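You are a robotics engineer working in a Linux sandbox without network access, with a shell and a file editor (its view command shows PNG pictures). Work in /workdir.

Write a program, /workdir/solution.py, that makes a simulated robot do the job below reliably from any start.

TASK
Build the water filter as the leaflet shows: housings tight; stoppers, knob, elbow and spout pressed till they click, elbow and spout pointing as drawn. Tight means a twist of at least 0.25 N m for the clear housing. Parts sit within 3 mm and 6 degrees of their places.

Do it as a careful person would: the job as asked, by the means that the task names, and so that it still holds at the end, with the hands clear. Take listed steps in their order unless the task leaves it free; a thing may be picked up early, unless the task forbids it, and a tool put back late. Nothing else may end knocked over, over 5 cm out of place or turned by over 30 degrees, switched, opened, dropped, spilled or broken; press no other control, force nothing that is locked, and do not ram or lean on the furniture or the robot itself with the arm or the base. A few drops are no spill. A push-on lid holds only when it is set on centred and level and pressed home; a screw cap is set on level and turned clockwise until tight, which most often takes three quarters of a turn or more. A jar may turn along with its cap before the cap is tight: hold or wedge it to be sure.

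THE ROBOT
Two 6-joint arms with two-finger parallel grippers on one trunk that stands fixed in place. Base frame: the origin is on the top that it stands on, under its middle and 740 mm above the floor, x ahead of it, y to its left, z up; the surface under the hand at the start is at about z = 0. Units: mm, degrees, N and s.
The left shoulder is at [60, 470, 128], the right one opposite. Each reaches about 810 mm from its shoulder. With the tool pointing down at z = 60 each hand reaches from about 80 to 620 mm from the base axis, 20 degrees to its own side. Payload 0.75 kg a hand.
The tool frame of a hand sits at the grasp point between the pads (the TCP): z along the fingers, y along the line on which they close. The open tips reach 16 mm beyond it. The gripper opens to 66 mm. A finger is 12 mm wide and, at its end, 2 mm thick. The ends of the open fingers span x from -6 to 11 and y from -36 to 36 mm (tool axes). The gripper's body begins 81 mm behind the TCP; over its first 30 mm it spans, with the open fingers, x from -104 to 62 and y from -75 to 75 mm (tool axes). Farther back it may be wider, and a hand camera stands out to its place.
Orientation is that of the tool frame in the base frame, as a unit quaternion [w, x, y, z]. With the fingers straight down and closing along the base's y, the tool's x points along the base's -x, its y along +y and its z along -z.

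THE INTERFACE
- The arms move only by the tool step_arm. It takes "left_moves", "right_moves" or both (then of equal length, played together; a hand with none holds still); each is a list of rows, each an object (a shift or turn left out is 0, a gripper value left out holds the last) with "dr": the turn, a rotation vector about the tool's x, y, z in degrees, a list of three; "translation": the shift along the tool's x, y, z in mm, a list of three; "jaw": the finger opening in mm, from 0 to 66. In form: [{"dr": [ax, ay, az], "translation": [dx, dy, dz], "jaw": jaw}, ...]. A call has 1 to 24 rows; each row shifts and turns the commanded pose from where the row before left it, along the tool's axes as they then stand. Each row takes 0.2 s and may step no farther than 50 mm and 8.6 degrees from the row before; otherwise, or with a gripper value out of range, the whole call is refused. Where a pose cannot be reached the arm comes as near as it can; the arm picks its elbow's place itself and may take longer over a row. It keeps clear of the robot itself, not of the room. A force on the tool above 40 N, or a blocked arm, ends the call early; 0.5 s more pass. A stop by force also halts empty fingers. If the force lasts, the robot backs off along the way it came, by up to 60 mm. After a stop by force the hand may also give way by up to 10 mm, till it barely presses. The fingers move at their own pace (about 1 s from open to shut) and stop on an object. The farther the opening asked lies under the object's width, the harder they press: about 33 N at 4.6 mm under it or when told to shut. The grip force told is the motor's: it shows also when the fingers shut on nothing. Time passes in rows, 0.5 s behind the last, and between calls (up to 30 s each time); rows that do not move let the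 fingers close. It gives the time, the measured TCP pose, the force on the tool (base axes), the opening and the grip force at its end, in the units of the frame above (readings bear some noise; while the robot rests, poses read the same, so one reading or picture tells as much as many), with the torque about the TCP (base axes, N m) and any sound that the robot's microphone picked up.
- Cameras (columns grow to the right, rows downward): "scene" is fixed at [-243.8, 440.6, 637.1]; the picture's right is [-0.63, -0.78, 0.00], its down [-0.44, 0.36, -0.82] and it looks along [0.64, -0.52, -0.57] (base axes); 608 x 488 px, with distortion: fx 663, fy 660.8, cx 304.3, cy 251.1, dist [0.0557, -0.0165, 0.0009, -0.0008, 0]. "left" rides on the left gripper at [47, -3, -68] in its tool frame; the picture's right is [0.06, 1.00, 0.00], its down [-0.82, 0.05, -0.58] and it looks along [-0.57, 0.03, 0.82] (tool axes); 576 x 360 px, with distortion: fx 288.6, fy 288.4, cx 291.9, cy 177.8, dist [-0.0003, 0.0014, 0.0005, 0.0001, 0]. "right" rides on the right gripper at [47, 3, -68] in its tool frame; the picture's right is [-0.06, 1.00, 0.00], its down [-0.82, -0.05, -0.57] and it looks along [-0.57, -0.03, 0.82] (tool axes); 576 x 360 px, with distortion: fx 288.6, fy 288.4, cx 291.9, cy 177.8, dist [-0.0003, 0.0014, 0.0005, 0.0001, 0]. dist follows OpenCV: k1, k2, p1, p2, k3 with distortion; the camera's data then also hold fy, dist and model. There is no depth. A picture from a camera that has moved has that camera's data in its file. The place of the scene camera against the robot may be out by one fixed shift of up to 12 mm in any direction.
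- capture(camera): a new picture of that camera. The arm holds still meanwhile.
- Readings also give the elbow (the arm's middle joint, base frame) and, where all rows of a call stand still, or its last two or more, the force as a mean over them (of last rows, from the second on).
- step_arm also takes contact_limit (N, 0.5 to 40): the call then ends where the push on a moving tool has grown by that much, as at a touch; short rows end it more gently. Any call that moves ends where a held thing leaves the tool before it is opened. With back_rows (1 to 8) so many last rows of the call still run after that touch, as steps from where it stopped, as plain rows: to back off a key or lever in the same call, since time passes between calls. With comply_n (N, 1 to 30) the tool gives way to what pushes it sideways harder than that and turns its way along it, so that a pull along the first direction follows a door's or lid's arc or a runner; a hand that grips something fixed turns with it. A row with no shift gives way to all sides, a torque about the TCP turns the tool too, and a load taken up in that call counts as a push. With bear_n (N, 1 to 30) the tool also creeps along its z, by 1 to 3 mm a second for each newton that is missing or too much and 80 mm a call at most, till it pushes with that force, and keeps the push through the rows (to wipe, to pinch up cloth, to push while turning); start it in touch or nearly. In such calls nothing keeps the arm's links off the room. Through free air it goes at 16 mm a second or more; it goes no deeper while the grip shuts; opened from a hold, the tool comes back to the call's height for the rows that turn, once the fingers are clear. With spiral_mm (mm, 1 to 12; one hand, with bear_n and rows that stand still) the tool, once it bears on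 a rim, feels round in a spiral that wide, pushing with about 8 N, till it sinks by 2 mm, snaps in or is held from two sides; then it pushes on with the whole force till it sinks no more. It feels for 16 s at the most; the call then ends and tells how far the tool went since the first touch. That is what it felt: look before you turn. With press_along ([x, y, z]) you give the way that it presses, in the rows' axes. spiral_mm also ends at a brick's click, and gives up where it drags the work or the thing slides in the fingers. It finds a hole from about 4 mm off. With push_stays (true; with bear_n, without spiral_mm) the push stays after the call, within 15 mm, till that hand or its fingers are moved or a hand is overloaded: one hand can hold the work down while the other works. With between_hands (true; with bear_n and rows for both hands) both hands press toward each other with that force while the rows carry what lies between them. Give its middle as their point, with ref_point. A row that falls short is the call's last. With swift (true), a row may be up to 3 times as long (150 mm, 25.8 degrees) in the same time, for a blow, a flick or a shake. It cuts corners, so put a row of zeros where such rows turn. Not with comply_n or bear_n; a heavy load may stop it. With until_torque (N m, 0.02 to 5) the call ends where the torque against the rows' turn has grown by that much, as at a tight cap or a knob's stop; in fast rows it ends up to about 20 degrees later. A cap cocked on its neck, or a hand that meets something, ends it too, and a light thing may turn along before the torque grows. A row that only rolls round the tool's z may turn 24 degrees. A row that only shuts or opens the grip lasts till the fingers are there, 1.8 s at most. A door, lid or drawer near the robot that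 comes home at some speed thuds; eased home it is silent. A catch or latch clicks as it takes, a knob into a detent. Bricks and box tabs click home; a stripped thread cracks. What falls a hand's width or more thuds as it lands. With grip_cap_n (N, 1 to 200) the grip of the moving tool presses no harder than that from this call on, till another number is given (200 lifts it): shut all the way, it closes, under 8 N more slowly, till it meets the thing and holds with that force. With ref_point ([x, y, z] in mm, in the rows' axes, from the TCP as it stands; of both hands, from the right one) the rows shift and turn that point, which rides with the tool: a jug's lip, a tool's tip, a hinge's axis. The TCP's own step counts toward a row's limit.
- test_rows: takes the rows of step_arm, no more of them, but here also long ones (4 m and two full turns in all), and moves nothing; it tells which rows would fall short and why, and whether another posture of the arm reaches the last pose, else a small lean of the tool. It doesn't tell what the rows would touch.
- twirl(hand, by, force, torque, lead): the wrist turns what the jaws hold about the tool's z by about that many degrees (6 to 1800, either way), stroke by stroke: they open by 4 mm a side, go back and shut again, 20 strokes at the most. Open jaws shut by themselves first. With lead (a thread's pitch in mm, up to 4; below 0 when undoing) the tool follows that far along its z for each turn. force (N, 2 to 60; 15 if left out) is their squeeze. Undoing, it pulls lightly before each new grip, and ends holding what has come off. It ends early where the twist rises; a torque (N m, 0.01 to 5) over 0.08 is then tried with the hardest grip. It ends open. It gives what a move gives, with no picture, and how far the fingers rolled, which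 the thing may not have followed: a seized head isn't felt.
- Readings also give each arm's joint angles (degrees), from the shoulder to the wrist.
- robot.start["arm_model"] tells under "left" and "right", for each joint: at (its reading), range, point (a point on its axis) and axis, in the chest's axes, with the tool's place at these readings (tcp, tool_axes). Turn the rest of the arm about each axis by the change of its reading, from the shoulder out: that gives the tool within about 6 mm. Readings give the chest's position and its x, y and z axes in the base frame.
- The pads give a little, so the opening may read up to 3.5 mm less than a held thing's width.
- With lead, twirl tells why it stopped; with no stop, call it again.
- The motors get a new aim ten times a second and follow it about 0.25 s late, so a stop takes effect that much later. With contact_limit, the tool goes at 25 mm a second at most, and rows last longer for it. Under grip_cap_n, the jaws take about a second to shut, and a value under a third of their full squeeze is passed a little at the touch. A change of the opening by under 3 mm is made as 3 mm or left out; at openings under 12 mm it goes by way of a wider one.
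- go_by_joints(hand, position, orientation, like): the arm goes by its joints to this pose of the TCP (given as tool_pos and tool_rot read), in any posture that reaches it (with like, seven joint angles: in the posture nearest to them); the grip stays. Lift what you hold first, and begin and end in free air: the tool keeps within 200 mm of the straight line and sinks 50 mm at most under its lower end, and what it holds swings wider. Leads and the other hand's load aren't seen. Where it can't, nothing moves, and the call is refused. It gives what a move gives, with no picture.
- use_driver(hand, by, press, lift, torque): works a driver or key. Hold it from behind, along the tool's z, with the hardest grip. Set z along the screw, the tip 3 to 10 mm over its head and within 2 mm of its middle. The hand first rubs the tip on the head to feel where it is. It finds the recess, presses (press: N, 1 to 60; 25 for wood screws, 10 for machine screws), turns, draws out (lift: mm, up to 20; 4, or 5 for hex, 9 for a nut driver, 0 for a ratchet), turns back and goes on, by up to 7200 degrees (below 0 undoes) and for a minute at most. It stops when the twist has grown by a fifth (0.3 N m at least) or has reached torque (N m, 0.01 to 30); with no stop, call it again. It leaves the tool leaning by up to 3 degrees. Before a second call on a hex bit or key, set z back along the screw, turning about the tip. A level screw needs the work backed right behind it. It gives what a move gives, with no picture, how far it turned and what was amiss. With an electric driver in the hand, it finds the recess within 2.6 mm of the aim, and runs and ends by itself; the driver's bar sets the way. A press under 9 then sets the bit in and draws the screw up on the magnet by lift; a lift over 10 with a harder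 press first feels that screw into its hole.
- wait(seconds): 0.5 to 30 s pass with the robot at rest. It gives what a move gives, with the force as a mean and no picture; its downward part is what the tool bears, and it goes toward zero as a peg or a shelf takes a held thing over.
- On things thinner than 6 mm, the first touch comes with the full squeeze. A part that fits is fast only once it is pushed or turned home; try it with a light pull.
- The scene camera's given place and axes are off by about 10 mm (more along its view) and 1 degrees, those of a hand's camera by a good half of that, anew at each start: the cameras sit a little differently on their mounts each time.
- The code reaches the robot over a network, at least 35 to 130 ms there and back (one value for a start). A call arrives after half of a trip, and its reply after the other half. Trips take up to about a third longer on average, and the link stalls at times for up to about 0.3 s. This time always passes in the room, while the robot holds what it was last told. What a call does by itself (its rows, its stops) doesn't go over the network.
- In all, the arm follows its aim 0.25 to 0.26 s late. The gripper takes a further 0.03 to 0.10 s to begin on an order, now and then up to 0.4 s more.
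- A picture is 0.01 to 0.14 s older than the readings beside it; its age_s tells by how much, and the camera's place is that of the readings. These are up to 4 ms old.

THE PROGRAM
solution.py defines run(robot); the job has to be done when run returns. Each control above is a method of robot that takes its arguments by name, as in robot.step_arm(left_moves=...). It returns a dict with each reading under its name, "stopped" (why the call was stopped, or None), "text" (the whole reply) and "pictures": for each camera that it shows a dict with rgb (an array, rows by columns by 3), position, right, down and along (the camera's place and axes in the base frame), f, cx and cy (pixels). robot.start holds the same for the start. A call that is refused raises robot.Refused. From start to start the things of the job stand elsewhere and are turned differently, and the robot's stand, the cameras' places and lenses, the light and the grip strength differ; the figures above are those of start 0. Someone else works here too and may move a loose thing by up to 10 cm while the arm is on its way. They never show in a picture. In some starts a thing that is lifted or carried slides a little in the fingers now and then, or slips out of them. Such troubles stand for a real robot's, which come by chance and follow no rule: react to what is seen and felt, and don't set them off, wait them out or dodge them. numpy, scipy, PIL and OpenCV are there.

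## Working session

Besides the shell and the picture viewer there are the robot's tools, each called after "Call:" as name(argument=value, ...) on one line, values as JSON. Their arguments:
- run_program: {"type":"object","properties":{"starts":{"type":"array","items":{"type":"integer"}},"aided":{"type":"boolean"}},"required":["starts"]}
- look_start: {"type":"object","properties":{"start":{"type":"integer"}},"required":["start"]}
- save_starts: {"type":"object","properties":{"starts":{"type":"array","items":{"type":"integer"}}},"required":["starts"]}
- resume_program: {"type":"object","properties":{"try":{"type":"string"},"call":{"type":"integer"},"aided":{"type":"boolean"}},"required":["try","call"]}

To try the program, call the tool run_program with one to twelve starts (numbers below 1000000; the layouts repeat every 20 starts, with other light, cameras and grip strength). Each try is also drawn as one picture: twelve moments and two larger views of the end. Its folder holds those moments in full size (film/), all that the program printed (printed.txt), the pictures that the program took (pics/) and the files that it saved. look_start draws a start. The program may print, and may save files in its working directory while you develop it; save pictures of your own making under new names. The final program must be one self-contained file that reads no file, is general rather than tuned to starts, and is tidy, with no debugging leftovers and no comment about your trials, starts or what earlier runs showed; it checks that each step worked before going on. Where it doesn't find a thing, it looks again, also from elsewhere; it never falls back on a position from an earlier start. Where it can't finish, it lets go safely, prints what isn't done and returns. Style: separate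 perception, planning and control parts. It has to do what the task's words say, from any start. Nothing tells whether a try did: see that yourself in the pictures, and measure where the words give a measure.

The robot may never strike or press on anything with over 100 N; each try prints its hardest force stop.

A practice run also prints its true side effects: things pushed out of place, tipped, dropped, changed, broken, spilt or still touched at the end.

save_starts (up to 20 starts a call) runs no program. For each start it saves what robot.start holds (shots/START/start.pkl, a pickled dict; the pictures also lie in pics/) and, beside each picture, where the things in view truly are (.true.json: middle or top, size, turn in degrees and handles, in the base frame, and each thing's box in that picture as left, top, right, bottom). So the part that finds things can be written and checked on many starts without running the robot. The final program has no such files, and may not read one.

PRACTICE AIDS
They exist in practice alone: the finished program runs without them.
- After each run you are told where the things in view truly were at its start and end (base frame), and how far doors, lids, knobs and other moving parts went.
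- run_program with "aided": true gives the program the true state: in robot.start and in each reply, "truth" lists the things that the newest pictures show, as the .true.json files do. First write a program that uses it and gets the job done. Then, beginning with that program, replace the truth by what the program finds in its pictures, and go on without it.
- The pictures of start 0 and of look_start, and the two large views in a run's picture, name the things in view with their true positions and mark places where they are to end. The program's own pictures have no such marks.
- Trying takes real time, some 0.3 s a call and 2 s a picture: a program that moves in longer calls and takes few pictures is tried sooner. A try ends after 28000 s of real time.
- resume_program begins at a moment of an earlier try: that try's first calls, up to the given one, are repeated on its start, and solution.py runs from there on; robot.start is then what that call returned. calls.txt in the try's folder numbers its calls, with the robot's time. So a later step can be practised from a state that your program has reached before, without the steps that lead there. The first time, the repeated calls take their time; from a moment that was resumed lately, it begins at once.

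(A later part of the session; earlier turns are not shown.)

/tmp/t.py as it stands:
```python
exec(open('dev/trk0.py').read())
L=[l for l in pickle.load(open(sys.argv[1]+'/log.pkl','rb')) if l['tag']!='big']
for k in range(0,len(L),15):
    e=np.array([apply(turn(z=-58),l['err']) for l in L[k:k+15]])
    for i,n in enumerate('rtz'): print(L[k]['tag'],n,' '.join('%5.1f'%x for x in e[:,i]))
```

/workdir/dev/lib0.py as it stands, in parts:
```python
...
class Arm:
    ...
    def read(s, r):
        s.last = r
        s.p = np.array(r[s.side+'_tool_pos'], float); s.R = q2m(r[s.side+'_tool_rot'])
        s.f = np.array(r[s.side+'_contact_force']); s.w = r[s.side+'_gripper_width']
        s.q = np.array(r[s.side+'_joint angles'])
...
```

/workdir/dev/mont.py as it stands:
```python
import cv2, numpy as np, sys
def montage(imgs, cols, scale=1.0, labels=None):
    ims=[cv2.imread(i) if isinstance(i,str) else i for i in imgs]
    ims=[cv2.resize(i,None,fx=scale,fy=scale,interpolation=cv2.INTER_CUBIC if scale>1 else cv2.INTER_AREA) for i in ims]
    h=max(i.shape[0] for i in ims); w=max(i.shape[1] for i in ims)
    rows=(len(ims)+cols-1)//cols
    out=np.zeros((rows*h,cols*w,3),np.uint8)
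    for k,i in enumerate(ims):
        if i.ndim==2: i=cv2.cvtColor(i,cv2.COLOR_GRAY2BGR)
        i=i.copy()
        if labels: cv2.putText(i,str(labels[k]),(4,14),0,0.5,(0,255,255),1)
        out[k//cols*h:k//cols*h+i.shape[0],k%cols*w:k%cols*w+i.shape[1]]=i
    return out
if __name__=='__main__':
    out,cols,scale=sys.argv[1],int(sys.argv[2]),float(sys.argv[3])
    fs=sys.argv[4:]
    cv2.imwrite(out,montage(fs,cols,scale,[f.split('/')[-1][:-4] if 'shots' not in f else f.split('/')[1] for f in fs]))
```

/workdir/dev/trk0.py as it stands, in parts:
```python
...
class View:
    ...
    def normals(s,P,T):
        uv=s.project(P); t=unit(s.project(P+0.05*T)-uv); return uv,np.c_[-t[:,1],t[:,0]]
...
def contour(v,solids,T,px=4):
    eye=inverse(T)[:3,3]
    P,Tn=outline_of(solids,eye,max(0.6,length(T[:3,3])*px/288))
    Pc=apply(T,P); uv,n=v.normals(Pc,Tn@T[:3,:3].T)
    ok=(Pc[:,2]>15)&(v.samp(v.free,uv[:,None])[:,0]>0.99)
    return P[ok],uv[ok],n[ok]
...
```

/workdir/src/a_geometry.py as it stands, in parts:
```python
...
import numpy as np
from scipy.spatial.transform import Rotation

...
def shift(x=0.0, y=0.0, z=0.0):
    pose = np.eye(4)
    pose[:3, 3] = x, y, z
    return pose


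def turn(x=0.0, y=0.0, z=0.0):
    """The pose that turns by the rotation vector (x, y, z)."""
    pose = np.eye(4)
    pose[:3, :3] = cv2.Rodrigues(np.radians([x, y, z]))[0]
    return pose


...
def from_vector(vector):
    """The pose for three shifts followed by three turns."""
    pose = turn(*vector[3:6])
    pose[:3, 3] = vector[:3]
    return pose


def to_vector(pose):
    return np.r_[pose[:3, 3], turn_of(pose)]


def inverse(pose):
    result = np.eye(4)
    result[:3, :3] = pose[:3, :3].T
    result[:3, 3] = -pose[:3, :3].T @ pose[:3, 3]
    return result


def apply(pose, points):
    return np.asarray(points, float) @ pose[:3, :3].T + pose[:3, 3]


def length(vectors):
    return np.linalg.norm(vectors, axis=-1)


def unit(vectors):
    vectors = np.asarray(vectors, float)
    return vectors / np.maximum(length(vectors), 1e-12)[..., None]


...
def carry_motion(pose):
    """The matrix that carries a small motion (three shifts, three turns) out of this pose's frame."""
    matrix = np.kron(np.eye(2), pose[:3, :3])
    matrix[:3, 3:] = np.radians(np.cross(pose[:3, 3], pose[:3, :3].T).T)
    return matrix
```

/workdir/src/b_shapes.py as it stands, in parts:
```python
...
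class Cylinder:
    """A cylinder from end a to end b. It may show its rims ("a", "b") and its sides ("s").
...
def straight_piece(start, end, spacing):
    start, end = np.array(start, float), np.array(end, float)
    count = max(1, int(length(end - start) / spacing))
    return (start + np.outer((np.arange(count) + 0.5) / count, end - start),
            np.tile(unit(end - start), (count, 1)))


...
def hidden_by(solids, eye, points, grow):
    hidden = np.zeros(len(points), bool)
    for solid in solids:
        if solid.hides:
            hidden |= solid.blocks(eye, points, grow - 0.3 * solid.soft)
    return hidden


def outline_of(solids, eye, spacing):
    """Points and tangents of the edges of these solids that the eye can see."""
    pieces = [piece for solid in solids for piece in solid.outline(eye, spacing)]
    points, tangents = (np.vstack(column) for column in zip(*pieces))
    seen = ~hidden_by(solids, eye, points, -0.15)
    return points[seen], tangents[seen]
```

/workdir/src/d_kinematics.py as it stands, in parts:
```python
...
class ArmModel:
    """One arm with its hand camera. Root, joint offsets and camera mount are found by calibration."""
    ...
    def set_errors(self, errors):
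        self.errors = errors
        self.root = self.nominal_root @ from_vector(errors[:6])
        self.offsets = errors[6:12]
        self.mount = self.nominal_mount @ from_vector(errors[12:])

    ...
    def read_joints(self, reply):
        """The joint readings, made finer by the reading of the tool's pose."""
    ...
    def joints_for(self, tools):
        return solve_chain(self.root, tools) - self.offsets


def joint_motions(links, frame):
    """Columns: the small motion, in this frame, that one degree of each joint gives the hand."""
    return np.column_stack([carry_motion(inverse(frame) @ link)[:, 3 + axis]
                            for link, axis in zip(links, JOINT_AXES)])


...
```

```bash
cd /workdir && python3 /tmp/t.py runs/008_start11
```

```text
A r   0.5   0.8   1.0   0.7   1.1   0.4   0.0  -0.9  -1.1  -0.4   2.5   0.6   0.2  -0.3  -0.3
A t   0.1  -0.8  -0.8  -0.6   0.7   0.8  -0.1   0.1  -0.9  -1.1  -0.1   0.4   0.4   1.5   0.2
A z   1.3   0.7  -1.0  -1.0   4.6   0.7   0.9  -2.9  -2.6  -0.6   1.3  -0.1   0.8   2.0   1.1
B r  -1.6  -0.9   0.3   0.3   0.1   0.4   0.4  -0.3  -0.6   0.5   0.6  -0.2   0.8   1.0  -0.9
B t   0.4  -1.7   0.3   0.4  -0.7   0.3  -0.5   0.0   0.6   0.3   0.5   0.5   0.2   0.3   0.1
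B z  -1.0  -0.7  -0.2  -0.1  -0.2  -0.3   0.0   0.6  -0.3  -0.4   0.7  -2.1  -1.1   2.1  -0.3
C r  -0.2  -0.2   0.4   0.5   2.3   0.7   0.3   0.5  -0.9  -0.8   0.9   1.4   0.5  -0.8  -1.0
C t  -0.3  -0.0   0.0   0.1   0.2   0.3   0.2   1.1   0.1   0.1  -0.1   0.0  -0.1   0.2  -0.2
C z   1.3   1.2   1.1   1.1   0.4   1.1   1.7  -0.5  -2.1  -0.6  -0.4   0.9   1.0   1.4  -0.3
A r   1.2   1.3   0.7   0.8  -0.9  -0.8  -0.2  -0.5  -0.9   1.0   2.3   0.2  -0.7  -0.7  -0.2
A t   0.4   0.4   0.3   0.0  -1.1  -0.5   0.1   0.0  -0.3  -0.4   0.6   1.1   0.5   0.3  -0.5
A z   1.7   1.5  -0.9  -0.9   4.3   2.3  -1.7  -2.0  -2.5   0.7   3.2   0.9  -0.1  -1.8  -0.2
B r  -0.9   1.3   0.3  -1.6  -0.1  -0.2  -0.2  -0.1  -0.1   1.0  -0.8  -0.9   1.6  -0.6  -0.6
B t  -0.5  -0.4  -0.1  -0.4   1.0   0.1  -0.2   0.3  -0.1  -0.2  -0.6   1.1  -0.5   0.2   0.6
B z  -2.1   0.6  -1.5  -1.9  -0.9  -1.1  -0.1  -0.1   0.0  -0.5  -2.3  -0.6   3.5   1.8   0.4
C r  -0.3   1.5   1.4   0.9   1.2   1.4   0.0  -0.1   0.4  -0.2  -0.3  -0.6   0.3   0.7   0.9
C t  -0.5  -0.9  -0.9  -1.4  -0.3   1.1   0.9   0.4  -0.5  -0.4  -0.6  -0.0  -1.1  -1.0   0.3
C z   0.6   0.7   0.5   0.2   4.3   2.6   1.0  -0.4  -1.2  -0.2  -0.2   0.2  -0.4   0.1   0.6
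A r   0.3   0.5   0.7  -0.2   0.3   0.3  -0.8   0.0   0.6  -0.1  -1.4  -0.5   2.2   0.1  -0.8
A t  -0.7  -0.6  -0.1  -0.2  -0.2   0.3   0.4   0.1   0.2   0.0  -0.1   0.2   0.6  -0.2  -0.3
A z   0.1   0.0  -3.4  -3.4   3.0  -0.7  -6.6  -1.7   1.5   1.3   2.1   4.3   4.9   2.1  -1.7
B r  -0.5   0.6  -0.1  -1.6   0.2   1.0   1.1  -0.2   0.5   0.3  -0.0   0.4  -0.1  -0.7  -0.9
B t   1.5   1.3  -0.1  -0.5  -0.1   0.4  -1.9   0.4  -1.0   1.5  -0.2  -0.8   0.5  -0.0   0.7
B z  -2.6  -1.2  -5.0  -2.5  -2.0   1.3   2.2   1.1  -0.9  -0.1  -3.6   2.7  -0.5  -0.2  -2.6
C r  -0.8  -0.6   0.4   1.7   0.4   0.3   0.9  -0.1  -0.3  -0.3   0.1   0.6  -0.1   0.3  -1.2
C t   1.2   0.4   0.4  -0.2  -0.2  -0.2   0.1  -0.3  -0.4  -0.4  -0.3  -0.3  -0.2  -0.1  -0.4
C z   0.4   0.2   0.1   0.2  -5.3  -1.7  -3.4  -4.9  -3.0  -1.0   1.0  -0.0  -1.0   1.0  -0.7
```

```bash
cd /workdir && cat > src/c_parts.py <<'E'


# =============================================================================
# The kit: shapes of the parts, each about its own foot, and their seats on the base.
# =============================================================================

def post(x, y, low, high, radius, shows="abs", **options):
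    return Cylinder((x, y, low), (x, y, high), radius, shows, **options)


TRAY_TOP = 4.0
DECK = 32.0
NECK_TOP = 48.0
NECKS = [(-95.0, 35.0), (0.0, 35.0), (95.0, 35.0)]
INLET, VALVE, FRAME, OUTLET = [(x, -44.0) for x in (-118.0, -52.0, 30.0, 118.0)]

BASE_SOLIDS = ([Box((-150, -75, 2), (150, 75, DECK), "tu", soft=3.0)]
               + [post(*neck, DECK, NECK_TOP, 21, soft=1.9) for neck in NECKS]
               + [post(*neck, NECK_TOP, 65, 5, "bs", soft=2.5) for neck in NECKS]
               + [post(*INLET, DECK, 44.5, 11, "absB", bore=5), post(*VALVE, DECK, 36.3, 12.1),
                  post(*VALVE, 36.3, 47, 3.5, ""), post(*OUTLET, DECK, 50.5, 13, "bB", bore=6.6)])

SOLIDS = {
    "base": BASE_SOLIDS,
    "ring": [post(0, 0, 0, 5, 26, "absAB", bore=21.6, is_open=True)],
    "cartridge": [post(0, 0, 0, 4, 17, "as"), post(0, 0, 4, 90, 16, "absB", bore=5.5)],
    "stopper": [post(0, 0, 0, 8, 5, ""), post(0, 0, 8, 18, 12, "abs", soft=1.0)],
    "housing": [post(0, 0, 0, 12, 26, "as"), post(0, 0, 12, 112, 25, "s"), post(0, 0, 112, 120, 26, "abs"),
                post(0, 0, 120, 136, 18, "abs")],
    "knob": [post(0, 0, 0, 18, 15, "abs", soft=1.0)],
    "catcher": [Box((-35, -23, 0), (35, 23, 20))],
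}
E
cat > src/e_vision.py <<'E'


# =============================================================================
# Perception, part one: pictures, and fitting a known shape to their edges.
# =============================================================================

# Lines of one finger in the tool frame; y counts outward from the pad.
FINGER_EDGES = [((8.47, 2.18, 15.0), (13.6, 13.2, -10.2)), ((6.5, -0.05, 15.8), (-0.8, -0.1, 15.6)),
                ((-2.1, 0.05, 14.0), (-21.7, 5.57, -40.0))]
FINGER_HULLS = [[(8.3, 1.8, 15.8), (7.5, 0, 15.8), (-1.6, 0, 15.6), (-36, 9.6, -79), (-36, 60, -79), (22.5, 32.3, -54)],
                [(27, 10, -45), (27, 30, -45), (27, 42, -54), (-20, 42, -70), (-20, 12, -70)]]


class View:
    """One picture of a hand camera, with the arm's readings and what the hand held."""

    def __init__(self, picture, model, joints, jaw, load=None):
        self.model, self.joints, self.jaw, self.load = model, joints, jaw, load
        self.focal = np.array([picture["f"], picture.get("fy", picture["f"])])
        self.middle = np.array([picture["cx"], picture["cy"]])
        self.distortion = np.array(picture.get("dist", np.zeros(5)), float)
        self.image = cv2.GaussianBlur(np.asarray(picture["rgb"], np.float32), (0, 0), 0.7)
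        self.image *= 180.0 / max(np.percentile(self.image[::4, ::4], 92), 90.0)
        self.slope_x = cv2.Scharr(self.image, -1, 1, 0) / 32
        self.slope_y = cv2.Scharr(self.image, -1, 0, 1) / 32
        self.refresh()

    def refresh(self):
        """Takes over the arm's present calibration."""
        self.tool = self.model.tool(self.joints)
        self.pose = self.tool @ self.model.mount
        self.inside = np.pad(np.ones(np.subtract(self.image.shape[:2], 6), np.float32), 3)
        self.free = self.inside * (cv2.dilate(self._finger_mask() | self._load_mask(), np.ones((9, 9))) == 0)
        self._fields = {}

    def _finger_mask(self):
        mask = np.zeros(self.image.shape[:2], np.uint8)
        for hull in FINGER_HULLS:
            for side in (-1, 1):
                corners = self.project(apply(inverse(self.model.mount), finger_points(hull, self.jaw, side)))
                cv2.fillConvexPoly(mask, cv2.convexHull(corners.astype(np.int32)), 1)
        return mask

    def _load_mask(self):
        rows, columns = self.image.shape[:2]
        if self.load is None:
            return np.zeros((rows, columns), np.uint8)
        solids, in_tool = self.load
        camera = inverse(in_tool) @ self.model.mount
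        grid = np.stack(np.meshgrid(np.arange(1.5, columns, 4), np.arange(1.5, rows, 4)), -1)
        far = apply(camera, 500 * self.rays(grid.reshape(-1, 2)))
        mask = hidden_by(solids, camera[:3, 3], far, 0.5).reshape(grid.shape[:2]).astype(np.uint8)
        return cv2.resize(mask, (columns, rows), interpolation=cv2.INTER_NEAREST)

    def project(self, points):
        """Pixels of points that are given in the camera's frame."""
        flat = points[..., :2] / np.maximum(points[..., 2:], 1.0)
        x, y = flat[..., 0], flat[..., 1]
        square = np.minimum(x * x + y * y, 2.0)
        k1, k2, p1, p2 = self.distortion[:4]
        gain = 1 + k1 * square + k2 * square ** 2 + 2 * (p1 * y + p2 * x)
        return np.stack([x * gain + p2 * square, y * gain + p1 * square], -1) * self.focal + self.middle

    def pixels(self, points):
        return self.project(apply(inverse(self.pose), points))

    def rays(self, pixels):
        return unit(np.column_stack([(pixels - self.middle) / self.focal, np.ones(len(pixels))]))

    def edge_field(self, blur, whole):
        """Edge directions as doubled-angle vectors of capped strength, smeared by blur pixels."""
        if (blur, whole) not in self._fields:
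            x, y = self.slope_x, self.slope_y
            field = np.dstack([(x * x - y * y).sum(2), 2 * (x * y).sum(2)])
            size = length(field) + 1e-6
            field *= (np.clip((np.sqrt(size) - 2.5) / 9, 0, 1) * (self.inside if whole else self.free) / size)[..., None]
            self._fields[blur, whole] = cv2.GaussianBlur(field, (0, 0), blur) * max(1.0, blur / 1.6)
        return self._fields[blur, whole]

    def find_edges(self, pixels, normals, reach, whole):
        """For each pixel the offset along its normal to the likeliest edge, and that edge's weight."""
        offsets = np.arange(-reach - 1, reach + 1.01, 0.5)
        grid = pixels[:, None] + offsets[None, :, None] * normals[:, None]
        x, y = sample(self.slope_x, grid), sample(self.slope_y, grid)
        across = length(x * normals[:, None, :1] + y * normals[:, None, 1:])
        along = length(y * normals[:, None, :1] - x * normals[:, None, 1:])
        peaks = ((across >= np.roll(across, 1, 1)) & (across > np.roll(across, -1, 1)) & (across > 1.8 * along)
                 & (sample(self.inside if whole else self.free, grid) > 0.99))
        merit = (peaks * np.sqrt(across) * np.exp(-0.5 * (offsets / reach) ** 2))[:, 1:-1]
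        rows, best = np.arange(len(pixels)), merit.argmax(1) + 1
        before, peak, after = (across[rows, best + k] for k in (-1, 0, 1))
        weights = np.clip((peak - 3) / 14, 0, 1) * (merit.max(1) > 0)
        fine = 0.25 * (before - after) / np.minimum(before - 2 * peak + after, -1e-6)
        return np.where(weights > 0, offsets[best] + fine, 0.0), weights


def finger_points(points, jaw, side):
    return (np.array(points, float) + (0, jaw / 2, 0)) * (1, side, 1)


def sample(image, pixels):
    """The image's values at an array of pixels; zero outside it."""
    grid = pixels.astype(np.float32)
    values = cv2.remap(image, grid if grid.ndim == 3 else grid[None], None, cv2.INTER_LINEAR, borderValue=0)
    return values if grid.ndim == 3 else values[0]


class Contour:
    """The edges that a shape at some pose should show in one view, and how they move with the pose."""

    def __init__(self, view, points, tangents, in_camera):
        self.view = view
        self.pixels = view.project(apply(in_camera, points))
        ahead = unit(view.project(apply(in_camera, points + 0.05 * tangents)) - self.pixels)
        self.normals = np.column_stack([-ahead[:, 1], ahead[:, 0]])
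        moves = [np.broadcast_to(axis, points.shape) for axis in np.eye(3)]
        moves += [np.radians(np.cross(axis, points)) for axis in np.eye(3)]
        moved = view.project(apply(in_camera, points + 0.01 * np.array(moves)))
        self.motion = np.moveaxis(moved - self.pixels, 0, -1) / 0.01
        self.slope = np.einsum("ni,nik->nk", self.normals, self.motion)

    def match(self, moves, blur, whole):
        """The summed agreement with the picture's edges after each of many small moves."""
        pixels = self.pixels + (moves @ self.motion.reshape(-1, 6).T).reshape(len(moves), -1, 2)
        x, y = self.normals.T
        values = sample(self.view.edge_field(blur, whole), pixels)
        return values.reshape(len(moves), -1) @ np.column_stack([x * x - y * y, 2 * x * y]).ravel()


class Fit:
    """A fitted pose, the share of its edges that the pictures bear out, and the evidence for it."""

    def __init__(self, pose, score=0.0, count=0, information=None, pull=None):
        self.pose, self.score, self.count = pose, score, count
        self.information, self.pull = information, pull


class Fitter:
    """Finds the pose of one shape in some views. Blockers are (solids, pose) pairs that may hide it."""

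    def __init__(self, views, solids, blockers=(), in_hand=False):
        self.views, self.solids, self.blockers, self.in_hand = views, solids, blockers, in_hand

    def contours(self, pose, pixel_step):
        found = []
        for view in self.views:
            in_camera = inverse(view.pose) @ pose
            eye = inverse(in_camera)[:3, 3]
            distance = max(60.0, min(solid.distance(eye) for solid in self.solids))
            points, tangents = outline_of(self.solids, eye, distance * pixel_step / view.focal[0])
            seen = self._visible(view, apply(pose, points)) if len(points) else []
            if np.sum(seen) >= 6:
                found.append(Contour(view, points[seen], tangents[seen], in_camera))
        return found

    def _visible(self, view, points):
        local = apply(inverse(view.pose), points)
        pixels = view.project(local)
        seen = sample(view.free, pixels) > 0.99
        if self.in_hand:
            between = np.abs(apply(inverse(view.tool), points)[:, 1]) < view.jaw / 2 - 0.5
            seen |= between & (sample(view.inside, pixels) > 0.99)
        seen &= local[:, 2] > 15
        for solids, pose in self.blockers:
            if seen.any():
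                back = inverse(pose)
                seen[seen] = ~hidden_by(solids, apply(back, view.pose[:3, 3]), apply(back, points[seen]), 0.3)
        return seen

    def fit(self, guess, covariance, tries=3):
        """The best fit near a guess; the covariance is that of the guess, in its own frame."""
        starts = self._starts(guess, covariance, tries)
        fits = [self.refine(guess @ from_vector(move), guess, covariance, reach) for move, reach in starts]

        def merit(fit):
            move = to_vector(inverse(guess) @ fit.pose)
            return fit.score * fit.count / (fit.count + 10) - 0.004 * move @ np.linalg.solve(covariance, move)

        return max(fits, key=merit, default=Fit(guess))

    def _starts(self, guess, covariance, tries):
        """Promising moves away from the guess, by a random search that narrows down."""
        contours = self.contours(guess, 7.0)
        if not contours:
            return []
        motion = np.vstack([contour.motion.reshape(-1, 6) for contour in contours])
        metric = 2 * motion.T @ motion / len(motion)
        doubt = np.sqrt(np.trace(metric @ covariance))
        random, root = np.random.default_rng(0), np.linalg.cholesky(covariance)
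        moves = random.normal(size=(int(np.clip(100 * doubt, 300, 5000)), 6)) @ root.T
        moves[0] = 0
        blurs = [4.0, 4.0, 2.0, 2.0] if doubt > 12 else [2.0, 2.0, 1.2]
        for level, blur in enumerate(blurs):
            if level:
                nudges = random.normal(size=(len(moves), 120, 6)) @ root.T * 0.45 ** level
                nudges[:, 0] = 0
                moves = (moves[:, None] + nudges).reshape(-1, 6)
            merit = sum(contour.match(moves, blur, self.in_hand) for contour in contours)
            moves = distinct_best(moves, merit, metric, 1.5 * blur, 3 * tries)
        return [(move, min(3 + 0.2 * doubt, 10)) for move in moves[:tries]]

    def refine(self, pose, guess, covariance, reach=3.0):
        """Draws the contour onto the nearest edges, by robust least squares."""
        stiffness = np.linalg.inv(covariance)
        for reach in np.geomspace(reach, 1.8, 5 if reach > 4.5 else 3):
            contours = self.contours(pose, 3.0)
            if not contours:
                return Fit(guess)
            edges = [c.view.find_edges(c.pixels, c.normals, round(2 * reach) / 2, self.in_hand) for c in contours]
            offsets, strengths = (np.concatenate(column) for column in zip(*edges))
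            slope = np.vstack([contour.slope for contour in contours])
            home, move = to_vector(inverse(pose) @ guess), np.zeros(6)
            for _ in range(4):
                weights = strengths / (1 + ((offsets - slope @ move) / (0.3 * reach)) ** 2) ** 1.5
                information, pull = slope.T @ (weights[:, None] * slope), slope.T @ (weights * offsets)
                move = np.linalg.solve(information + stiffness, pull + stiffness @ home)
            pose = pose @ from_vector(move)
        borne_out = np.minimum(strengths * 5, 1) * np.exp(-0.5 * ((offsets - slope @ move) / 0.9) ** 2)
        return Fit(pose, float(borne_out.mean()), len(offsets), information, pull - information @ move)


def distinct_best(moves, merit, metric, gap, count):
    """The best few moves that lie at least gap pixels from one another."""
    moves, chosen = moves[np.argsort(-merit)], []
    while len(moves) and len(chosen) < count:
        chosen.append(moves[0])
        apart = moves - moves[0]
        moves = moves[((apart @ metric) * apart).sum(1) > gap ** 2]
    return np.array(chosen)


def spread_about(frame, pose, spreads):
    """The covariance, in the pose's frame, of independent spreads along and about another frame's axes."""
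    carry = carry_motion(inverse(pose) @ frame)
    return carry @ np.diag(np.square(spreads)) @ carry.T


class FingerLines:
    """The sharp edges of both fingers, as a shape that a Fitter can place."""

    hides = False

    def __init__(self, jaw):
        self.edges = [finger_points(edge, jaw, side) for edge in FINGER_EDGES for side in (-1, 1)]

    def outline(self, eye, spacing):
        return [straight_piece(start, end, spacing * length(end - start) / 25) for start, end in self.edges]

    def distance(self, point):
        return length(point)
E
cat > src/f_calibration.py <<'E'


# =============================================================================
# Perception, part two: calibrating both arms on the things that they see.
# =============================================================================

ARM_SPREADS = np.r_[[6, 6, 4, 1, 1, 1], [2.5, 1.5, 1.5, 4, 3, 2], [4, 4, 4, 0.5, 0.5, 0.5]]
READING_SPREADS = np.array([0.3, 0.3, 0.4, 0.08, 0.08, 0.08])
FINGER_SPREADS = np.array([0.15, 0.1, 0.3, 0.3, 0.3, 0.1])
FINGERTIP_SPREAD = 9.0


class Calibration:
    """Least squares over the arms' errors and the poses of resting things, from all sightings of them."""

    def __init__(self, models):
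        self.models = models
        self.values = np.zeros(18 * len(models))
        self.stiffness = np.diag(1 / np.tile(ARM_SPREADS, len(models)) ** 2)
        self.homes, self.columns, self.sightings = {}, {}, []
        for model in models:
            typical = model.joints_for(shift(*(model.root[:3, 3] * (1, 0.3, 1) + (280, 0, 0))) @ turn(y=180))
            slope = self._camera_slope(model, typical, model.tool(typical))[:3]
            slope[:, self._arm_columns(model)][:, 12:] = 0
            self.stiffness += slope.T @ slope / FINGERTIP_SPREAD ** 2
        self.covariance = np.linalg.inv(self.stiffness)

    def _arm_columns(self, model):
        first = 18 * self.models.index(model)
        return slice(first, first + 18)

    def _camera_slope(self, model, joints, frame):
        """How the camera moves, in this frame, with each unknown."""
        links = model.links(joints)
        slope = np.zeros((6, len(self.values)))
        slope[:, self._arm_columns(model)] = np.hstack([
            carry_motion(inverse(frame) @ model.root), joint_motions(links, frame),
            carry_motion(inverse(frame) @ links[-1] @ model.mount)])
        return slope

    def add_thing(self, thing, covariance):
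        self.homes[thing] = thing.pose
        self.columns[thing] = slice(len(self.values), len(self.values) + 6)
        self.values = np.r_[self.values, np.zeros(6)]
        self.stiffness = block_diag(self.stiffness, np.linalg.inv(covariance))
        self.covariance = block_diag(self.covariance, covariance)

    def _expect(self, model, joints, thing):
        """The pose of a thing (None: the fingers) in the camera, its slope by the unknowns, and its noise."""
        tool = model.tool(joints)
        pose = tool if thing is None else thing.pose
        slope = -self._camera_slope(model, joints, pose)
        if thing is None:
            slope[:, self._arm_columns(model)][:, :12] = 0
        else:
            slope[:, self.columns[thing]] = np.eye(6)
        noise = spread_about(tool, pose, FINGER_SPREADS if thing is None else READING_SPREADS)
        return inverse(tool @ model.mount) @ pose, slope, noise

    def doubt(self, view, thing):
        """The covariance of where the thing will show in this view."""
        _, slope, noise = self._expect(view.model, view.joints, thing)
        return slope @ self.covariance @ slope.T + noise

    def add_sighting(self, view, thing, fit):
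        values, axes = np.linalg.eigh(fit.information + 1e-9 * np.eye(6))
        root = np.sqrt(np.maximum(values, 1e-9))[:, None] * axes.T
        self.sightings.append((view.model, view.joints, thing, inverse(view.pose) @ fit.pose, root,
                               np.linalg.solve(root.T, fit.pull)))

    def solve(self, rounds=3):
        for number in range(rounds):
            matrix, pull = self.stiffness.copy(), -self.stiffness @ self.values
            for model, joints, thing, seen, root, target in self.sightings:
                expected, slope, noise = self._expect(model, joints, thing)
                miss = target - root @ to_vector(inverse(seen) @ expected)
                weight = np.linalg.inv(np.eye(6) + root @ noise @ root.T)
                if number:
                    weight /= 1 + miss @ weight @ miss / 16
                slope = root @ slope
                matrix += slope.T @ weight @ slope
                pull += slope.T @ weight @ miss
            self.covariance = np.linalg.inv(matrix)
            self.values = self.values + self.covariance @ pull
            for model in self.models:
                model.set_errors(self.values[self._arm_columns(model)])
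            for thing, columns in self.columns.items():
                thing.pose = self.homes[thing] @ from_vector(self.values[columns])
E
sed -i 's/^from scipy.spatial.transform import Rotation/from scipy.linalg import block_diag\nfrom scipy.spatial.transform import Rotation/' src/a_geometry.py
cat > dev/env.py <<'E'
import glob, pickle, sys, json, time, os
os.environ['OPENBLAS_NUM_THREADS']='1'
sys.path.insert(0,'/workdir/dev')
for _f in sorted(glob.glob('/workdir/src/*.py')): exec(compile(open(_f).read(),_f,'exec'))
from mont import montage
np.set_printoptions(precision=2, suppress=True, linewidth=200)
def draw(v,items,scale=1.5,step=4,in_hand=False,mask=False):
    im=np.clip(v.image[:,:,::-1],0,255).astype(np.uint8).copy()
    if mask: im[v.free==0,0]=160
    im=cv2.resize(im,None,fx=scale,fy=scale,interpolation=cv2.INTER_CUBIC)
    for it in items:
        for c in Fitter([v],it[0],in_hand=in_hand).contours(it[1],step):
            for u in c.pixels: cv2.circle(im,tuple(np.round(((u+.5)*scale-.5)*16).astype(int).tolist()),11,it[2] if len(it)>2 else (0,0,255),-1,cv2.LINE_AA,4)
    return im
def save(ims,cols,scale=1.0,labels=None,name='a'): cv2.imwrite(f'/workdir/view/{name}.jpg',montage(ims,cols,scale,labels),[1,92])
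E
cat > /tmp/t.py <<'E'
exec(open('dev/env.py').read())
L=pickle.load(open('runs/005_start11/log.pkl','rb')); st=pickle.load(open('shots/11/start.pkl','rb'))
M={s:ArmModel(s,st) for s in ('left','right')}; C=Calibration(list(M.values()))
class Th: pass
b=Th(); b.pose=shift(300,0,0)@turn(z=24); C.add_thing(b,np.diag([10,10,.1,.02,.02,3])**2)
t0=time.time(); ims=[]
for i in list(range(11))+list(range(66,77)):
    l=L[i]; m=M[l[1]]; v=View(l[3],m,m.read_joints(l[2]),66)
    if i in (0,1,66,67):
        f=Fitter([v],[FingerLines(66)],in_hand=True).fit(v.tool,C.doubt(v,None)); C.add_sighting(v,None,f); C.solve(); v.refresh(); print('finger',f.score,f.count,m.errors[12:])
    f=Fitter([v],BASE_SOLIDS).fit(b.pose,C.doubt(v,b)*1.5)
    print(i,round(f.score,2),f.count,to_vector(inverse(b.pose)@f.pose),end=' ')
    if f.score>.55: C.add_sighting(v,b,f); C.solve()
    print(m.errors[:12])
print(time.time()-t0,to_vector(b.pose))
for i in (60,62,64,65,101,103):
    l=L[i]; m=M[l[1]]; v=View(l[3],m,m.read_joints(l[2]),l[2][l[1]+'_gripper_width']); ims.append(draw(v,[(BASE_SOLIDS,b.pose)],1,mask=True))
save(ims,3)
E
python3 /tmp/t.py
```

```text
Traceback (most recent call last):
  File "/tmp/t.py", line 10, in <module>
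    f=Fitter([v],[FingerLines(66)],in_hand=True).fit(v.tool,C.doubt(v,None)); C.add_sighting(v,None,f); C.solve(); v.refresh(); print('finger',f.score,f.count,m.errors[12:])
                                                                              ~~~~~~~~~~~~~~^^^^^^^^^^
  File "/workdir/src/f_calibration.py", line 66, in add_sighting
    values, axes = np.linalg.eigh(fit.information + 1e-9 * np.eye(6))
                                  ~~~~~~~~~~~~~~~~^~~~~~~~~~~~~~~~~~
TypeError: unsupported operand type(s) for +: 'NoneType' and 'float'
```

View /workdir/view/a.jpg

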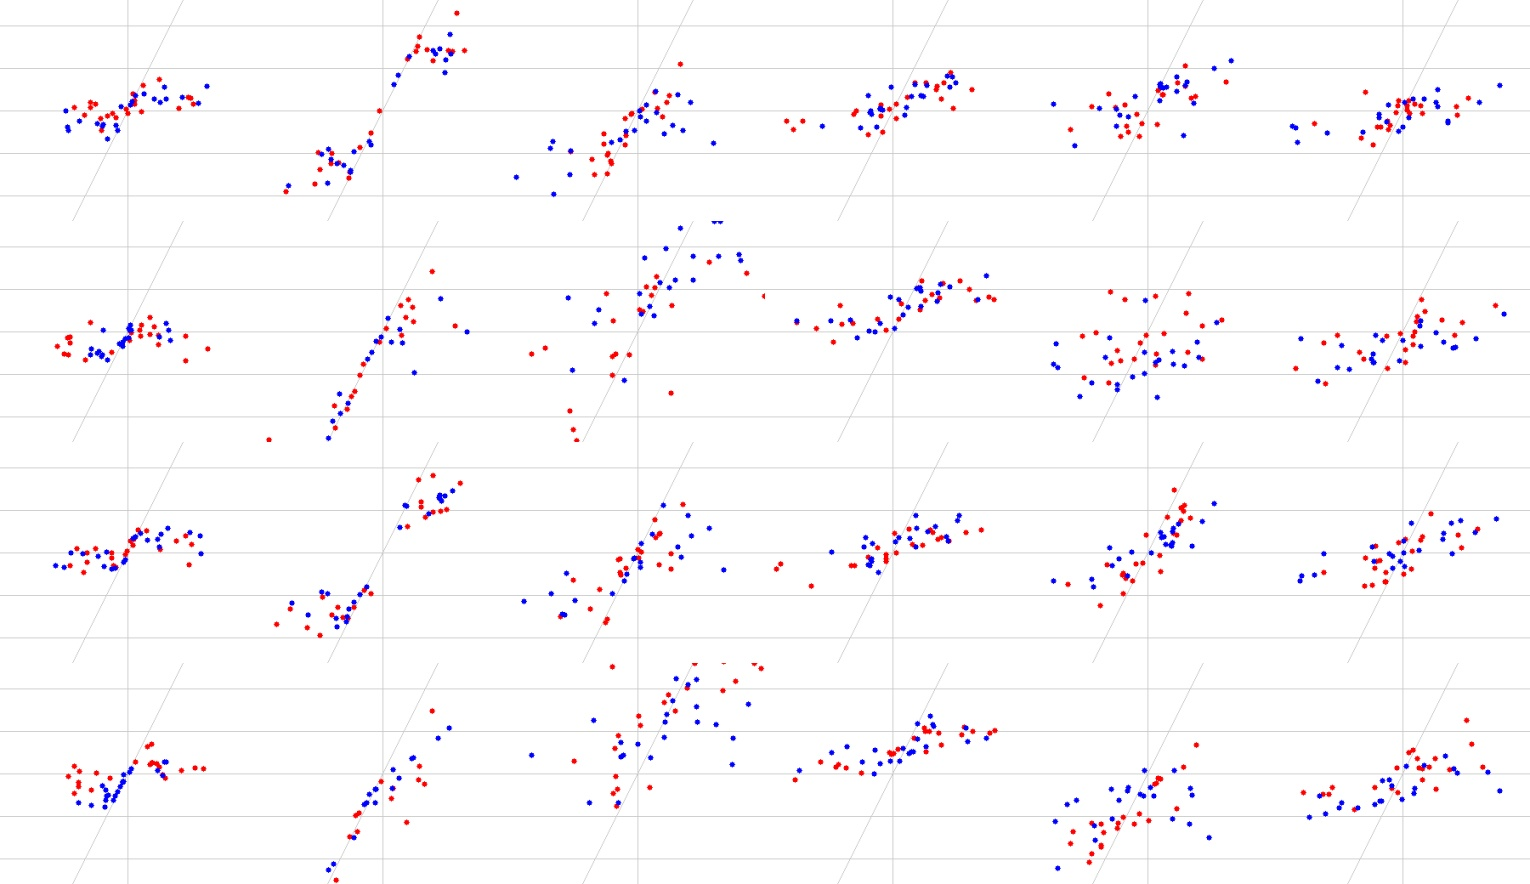

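```bash
cd /workdir && cat >> src/e_vision.py <<'E'


class FingerFitter(Fitter):
    """Finds the fingers, and with them the tool frame, in one view."""

    def __init__(self, view):
        super().__init__([view], [FingerLines(view.jaw)], in_hand=True)

    def _visible(self, view, points):
        return sample(view.inside, view.pixels(points)) > 0.99
E
sed -i 's/Fitter(\[v\],\[FingerLines(66)\],in_hand=True)/FingerFitter(v)/' /tmp/t.py; python3 /tmp/t.py && cat > /tmp/u.py <<'E'
exec(open('dev/env.py').read())
for s in range(20):
    st=pickle.load(open(f'shots/{s}/start.pkl','rb'))
    M={s:ArmModel(s,st) for s in ('left','right')}; C=Calibration(list(M.values()))
    for side,m in M.items():
        v=View(st['pictures'][side],m,m.read_joints(st),66)
        f=FingerFitter(v).fit(v.tool,C.doubt(v,None)); C.add_sighting(v,None,f); C.solve(); print(s,round(f.score,2),f.count,m.errors[12:],end='')
    print()
E
python3 /tmp/u.py
```

```text
finger 0.961978787419483 162 [ 2.85  3.62 -3.87 -0.13 -0.24 -0.08]
0 0.76 907 [-12.75   6.29  -2.32   3.78   2.89  -0.79] [-0.41  1.97 -0.44 -0.36 -0.53  0.13  0.82  0.45 -0.   -4.06  0.63  0.01]
finger 0.9538206358242748 162 [ 2.91  3.52 -3.85 -0.18 -0.27 -0.11]
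1 0.79 564 [-5.11  2.8  -1.42 -0.73  0.84  0.83] [-2.23  0.07  3.35  0.51 -0.4   0.1   0.6   2.02 -0.4  -4.18 -0.62 -0.81]
2 0.71 526 [ 0.43 -0.52  0.37  0.08 -0.14 -0.13] [-2.39 -0.04  3.66  0.64 -0.48  0.09  0.54  2.28 -0.48 -4.06 -0.66 -1.15]
3 0.75 780 [ 0.53  1.01 -0.53  0.3   0.07  0.01] [-2.2  -0.01  4.48  0.39 -0.46  0.1   0.61  2.07 -0.38 -4.14 -0.68 -0.77]
4 0.75 570 [ 0.58 -0.24 -1.48  0.07 -0.03  0.23] [-1.83  0.44  4.22  0.32 -0.62  0.1   0.6   1.77 -0.06 -4.03 -0.73 -0.74]
5 0.79 502 [ 2.06  0.18  0.57  0.04 -0.18  0.  ] [-1.96  0.15  3.31  0.47 -0.83  0.09  0.58  2.09 -0.39 -3.93 -0.48 -0.73]
6 0.77 633 [ 0.05  1.02 -0.51  0.11 -0.03  0.1 ] [-1.83  0.33  2.88  0.58 -0.92  0.09  0.57  2.1  -0.31 -3.9  -0.44 -0.74]
7 0.8 607 [-0.88 -0.02 -0.73  0.38  0.2   0.13] [-1.4   0.69  3.62 -0.1  -0.86  0.1   0.61  1.32  0.   -3.87 -0.5  -0.43]
8 0.78 565 [ 0.53 -0.7   0.32 -0.2  -0.12 -0.06] [-1.41  0.78  2.84  0.32 -0.96  0.1   0.6   1.65  0.01 -3.87 -0.47 -0.51]
9 0.85 378 [-0.39 -0.41 -0.53  0.01  0.08  0.01] [-1.27  0.88  3.03  0.14 -0.98  0.1   0.6   1.45  0.11 -3.82 -0.5  -0.44]
10 0.85 540 [ 0.25  0.98  0.12  0.05 -0.09  0.02] [-1.2   0.93  2.91  0.07 -0.96  0.1   0.61  1.35  0.12 -3.83 -0.46 -0.37]
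finger 0.9219926255522886 167 [ 2.49 -0.08 -0.69  0.33  0.15  0.49]
66 0.8 627 [  2.26 -21.11   8.93  -2.5   -5.2   -1.81] [ 2.29  2.53  0.   -0.36  0.54  0.32  2.02 -0.47  0.13 -4.94  1.61  0.61]
finger 0.9537885016733261 167 [ 2.46  0.09 -0.75  0.42  0.18  0.52]
67 0.76 982 [ 4.    2.26 -3.46 -0.35 -0.81  1.18] [ 4.36  2.34 -4.48 -0.54  0.03  0.27  1.68 -0.39 -0.4  -5.42  2.8  -0.14]
68 0.74 721 [ 0.77  1.99 -0.49  0.25  0.24  0.2 ] [ 3.69  1.97 -4.3  -0.46  0.18  0.29  1.78 -0.27 -0.83 -5.3   3.07  0.18]
69 0.78 551 [-0.32 -0.34  0.04 -0.02  0.04 -0.01] [ 3.7   2.   -4.58 -0.55  0.15  0.29  1.78 -0.2  -0.85 -5.3   3.09  0.17]
70 0.74 651 [-0.27  0.64 -0.23  0.12  0.1   0.06] [ 3.69  1.89 -4.91 -0.52  0.18  0.29  1.79 -0.27 -0.87 -5.28  3.12  0.22]
71 0.78 629 [ 1.28 -1.55 -0.66  0.02 -0.06  0.13] [ 3.45  0.88 -5.1  -0.53  0.09  0.31  1.94 -0.3  -0.78 -5.27  3.21  0.5 ]
72 0.79 699 [ 1.47 -0.78  0.69 -0.1  -0.21  0.19] [ 3.58  0.49 -6.08 -0.84  0.05  0.31  1.93 -0.2  -0.66 -5.23  3.2   0.53]
73 0.79 593 [-0.16  0.68 -0.13  0.08 -0.04 -0.03] [ 3.59  0.32 -6.04 -0.87  0.09  0.31  1.94 -0.2  -0.63 -5.22  3.19  0.56]
74 0.77 700 [ 0.18  0.85  0.16  0.24 -0.02  0.16] [ 3.61  0.25 -6.55 -0.93  0.05  0.31  1.94 -0.21 -0.59 -5.22  3.18  0.58]
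75 0.8 591 [ 0.43 -0.44  0.22 -0.09 -0.03  0.07] [ 3.59  0.06 -6.44 -0.96  0.07  0.31  1.96 -0.19 -0.56 -5.21  3.17  0.64]
76 0.78 616 [-0.17  0.35 -0.01  0.04  0.01 -0.03] [ 3.58  0.01 -6.38 -0.97  0.08  0.31  1.96 -0.19 -0.55 -5.2   3.16  0.65]
3.0713047981262207 [293.1    1.17   0.     0.     0.    26.09]
0 0.99 150 [ 6.01 -1.97 -9.94 -0.06  0.19 -0.37]0 0.99 172 [ 2.28  0.37  2.64  0.21 -0.12 -0.15]
1 0.96 162 [-3.63  0.31 -4.34 -0.04  0.34 -0.39]1 0.98 162 [ 3.32  2.53 -3.5  -0.19 -0.11 -0.14]
2 0.97 156 [-1.11 -1.22 -5.55 -0.03  0.45  0.18]2 0.99 161 [ 4.44 -3.17 -3.93  0.49  0.08  0.01]
3 0.93 156 [-3.41 -2.25 -6.89 -0.1   0.13 -0.16]3 0.96 175 [ 5.63 -2.23  5.66 -0.51 -0.36 -0.35]
4 0.96 178 [-2.24  1.25  4.19 -0.1   0.36 -0.69]4 0.99 176 [ 6.08 -1.58  3.42  0.27 -0.69  0.1 ]
5 0.99 177 [ 0.5   0.1   4.26  0.04  0.09 -0.3 ]5 0.98 162 [ 0.81  1.1  -4.05  0.17 -0.15 -0.26]
6 0.97 156 [-5.72  0.11 -8.62  0.29 -0.12 -0.17]6 0.97 144 [ -3.35  -2.96 -15.59  -0.18  -0.41   0.25]
7 0.98 162 [-0.81 -0.82 -3.16  0.1   0.07  0.09]7 0.98 177 [ 1.94 -1.16  3.83 -0.26 -0.18 -0.05]
8 0.98 185 [ 1.13  4.81  7.91  0.13  0.26 -0.04]8 0.97 180 [-1.99  3.66  5.13 -0.28  0.23 -0.02]
9 0.99 189 [-5.52 -1.29 12.26 -0.21  0.38 -0.53]9 0.98 162 [-0.65  2.09 -5.72  0.15  0.15 -0.25]
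10 0.98 168 [-3.2   4.92 -0.74 -0.02  0.38 -0.  ]10 0.98 150 [  5.04   4.77 -11.34  -0.39  -0.32  -0.1 ]
11 0.98 167 [ 2.55 -0.13 -0.68  0.29  0.13  0.48]11 0.96 162 [ 2.76  3.58 -3.85 -0.15 -0.19 -0.08]
12 0.97 165 [-2.43 -7.58  2.42  0.29  0.27 -0.1 ]12 0.98 150 [  8.21  -0.87 -11.56   0.04   0.14  -0.16]
13 0.98 180 [ 0.54 -0.66  7.09  0.29  0.04 -0.53]13 0.99 175 [ 8.7  -1.39  5.08 -0.27 -0.4  -0.06]
14 0.97 174 [-5.55  3.6   2.95 -0.23  0.37 -0.29]14 0.97 187 [-1.61  0.69  8.13 -0.13  0.09 -0.29]
15 0.97 159 [ 3.18 -5.02 -4.61  0.12  0.28  0.03]15 0.96 168 [ 4.1   0.64 -1.37 -0.55  0.4  -0.25]
16 0.98 187 [ 1.43  2.1   9.38 -0.28 -0.   -0.09]16 0.99 167 [-3.57  0.2  -0.97 -0.18 -0.    0.77]
17 0.99 183 [ 0.66  2.87  6.66  0.3   0.1  -0.17]17 0.99 150 [ -2.7   -2.08 -12.59  -0.3   -0.08  -0.26]
18 0.97 168 [-1.8   2.91 -0.93 -0.04  0.08  0.08]18 0.98 171 [-0.3  -2.67  1.55 -0.13 -0.   -0.13]
19 0.93 174 [-1.58  1.24  0.6  -0.19  0.26  0.18]19 0.98 156 [ 6.46  1.67 -8.64 -0.44  0.45  0.16]
```

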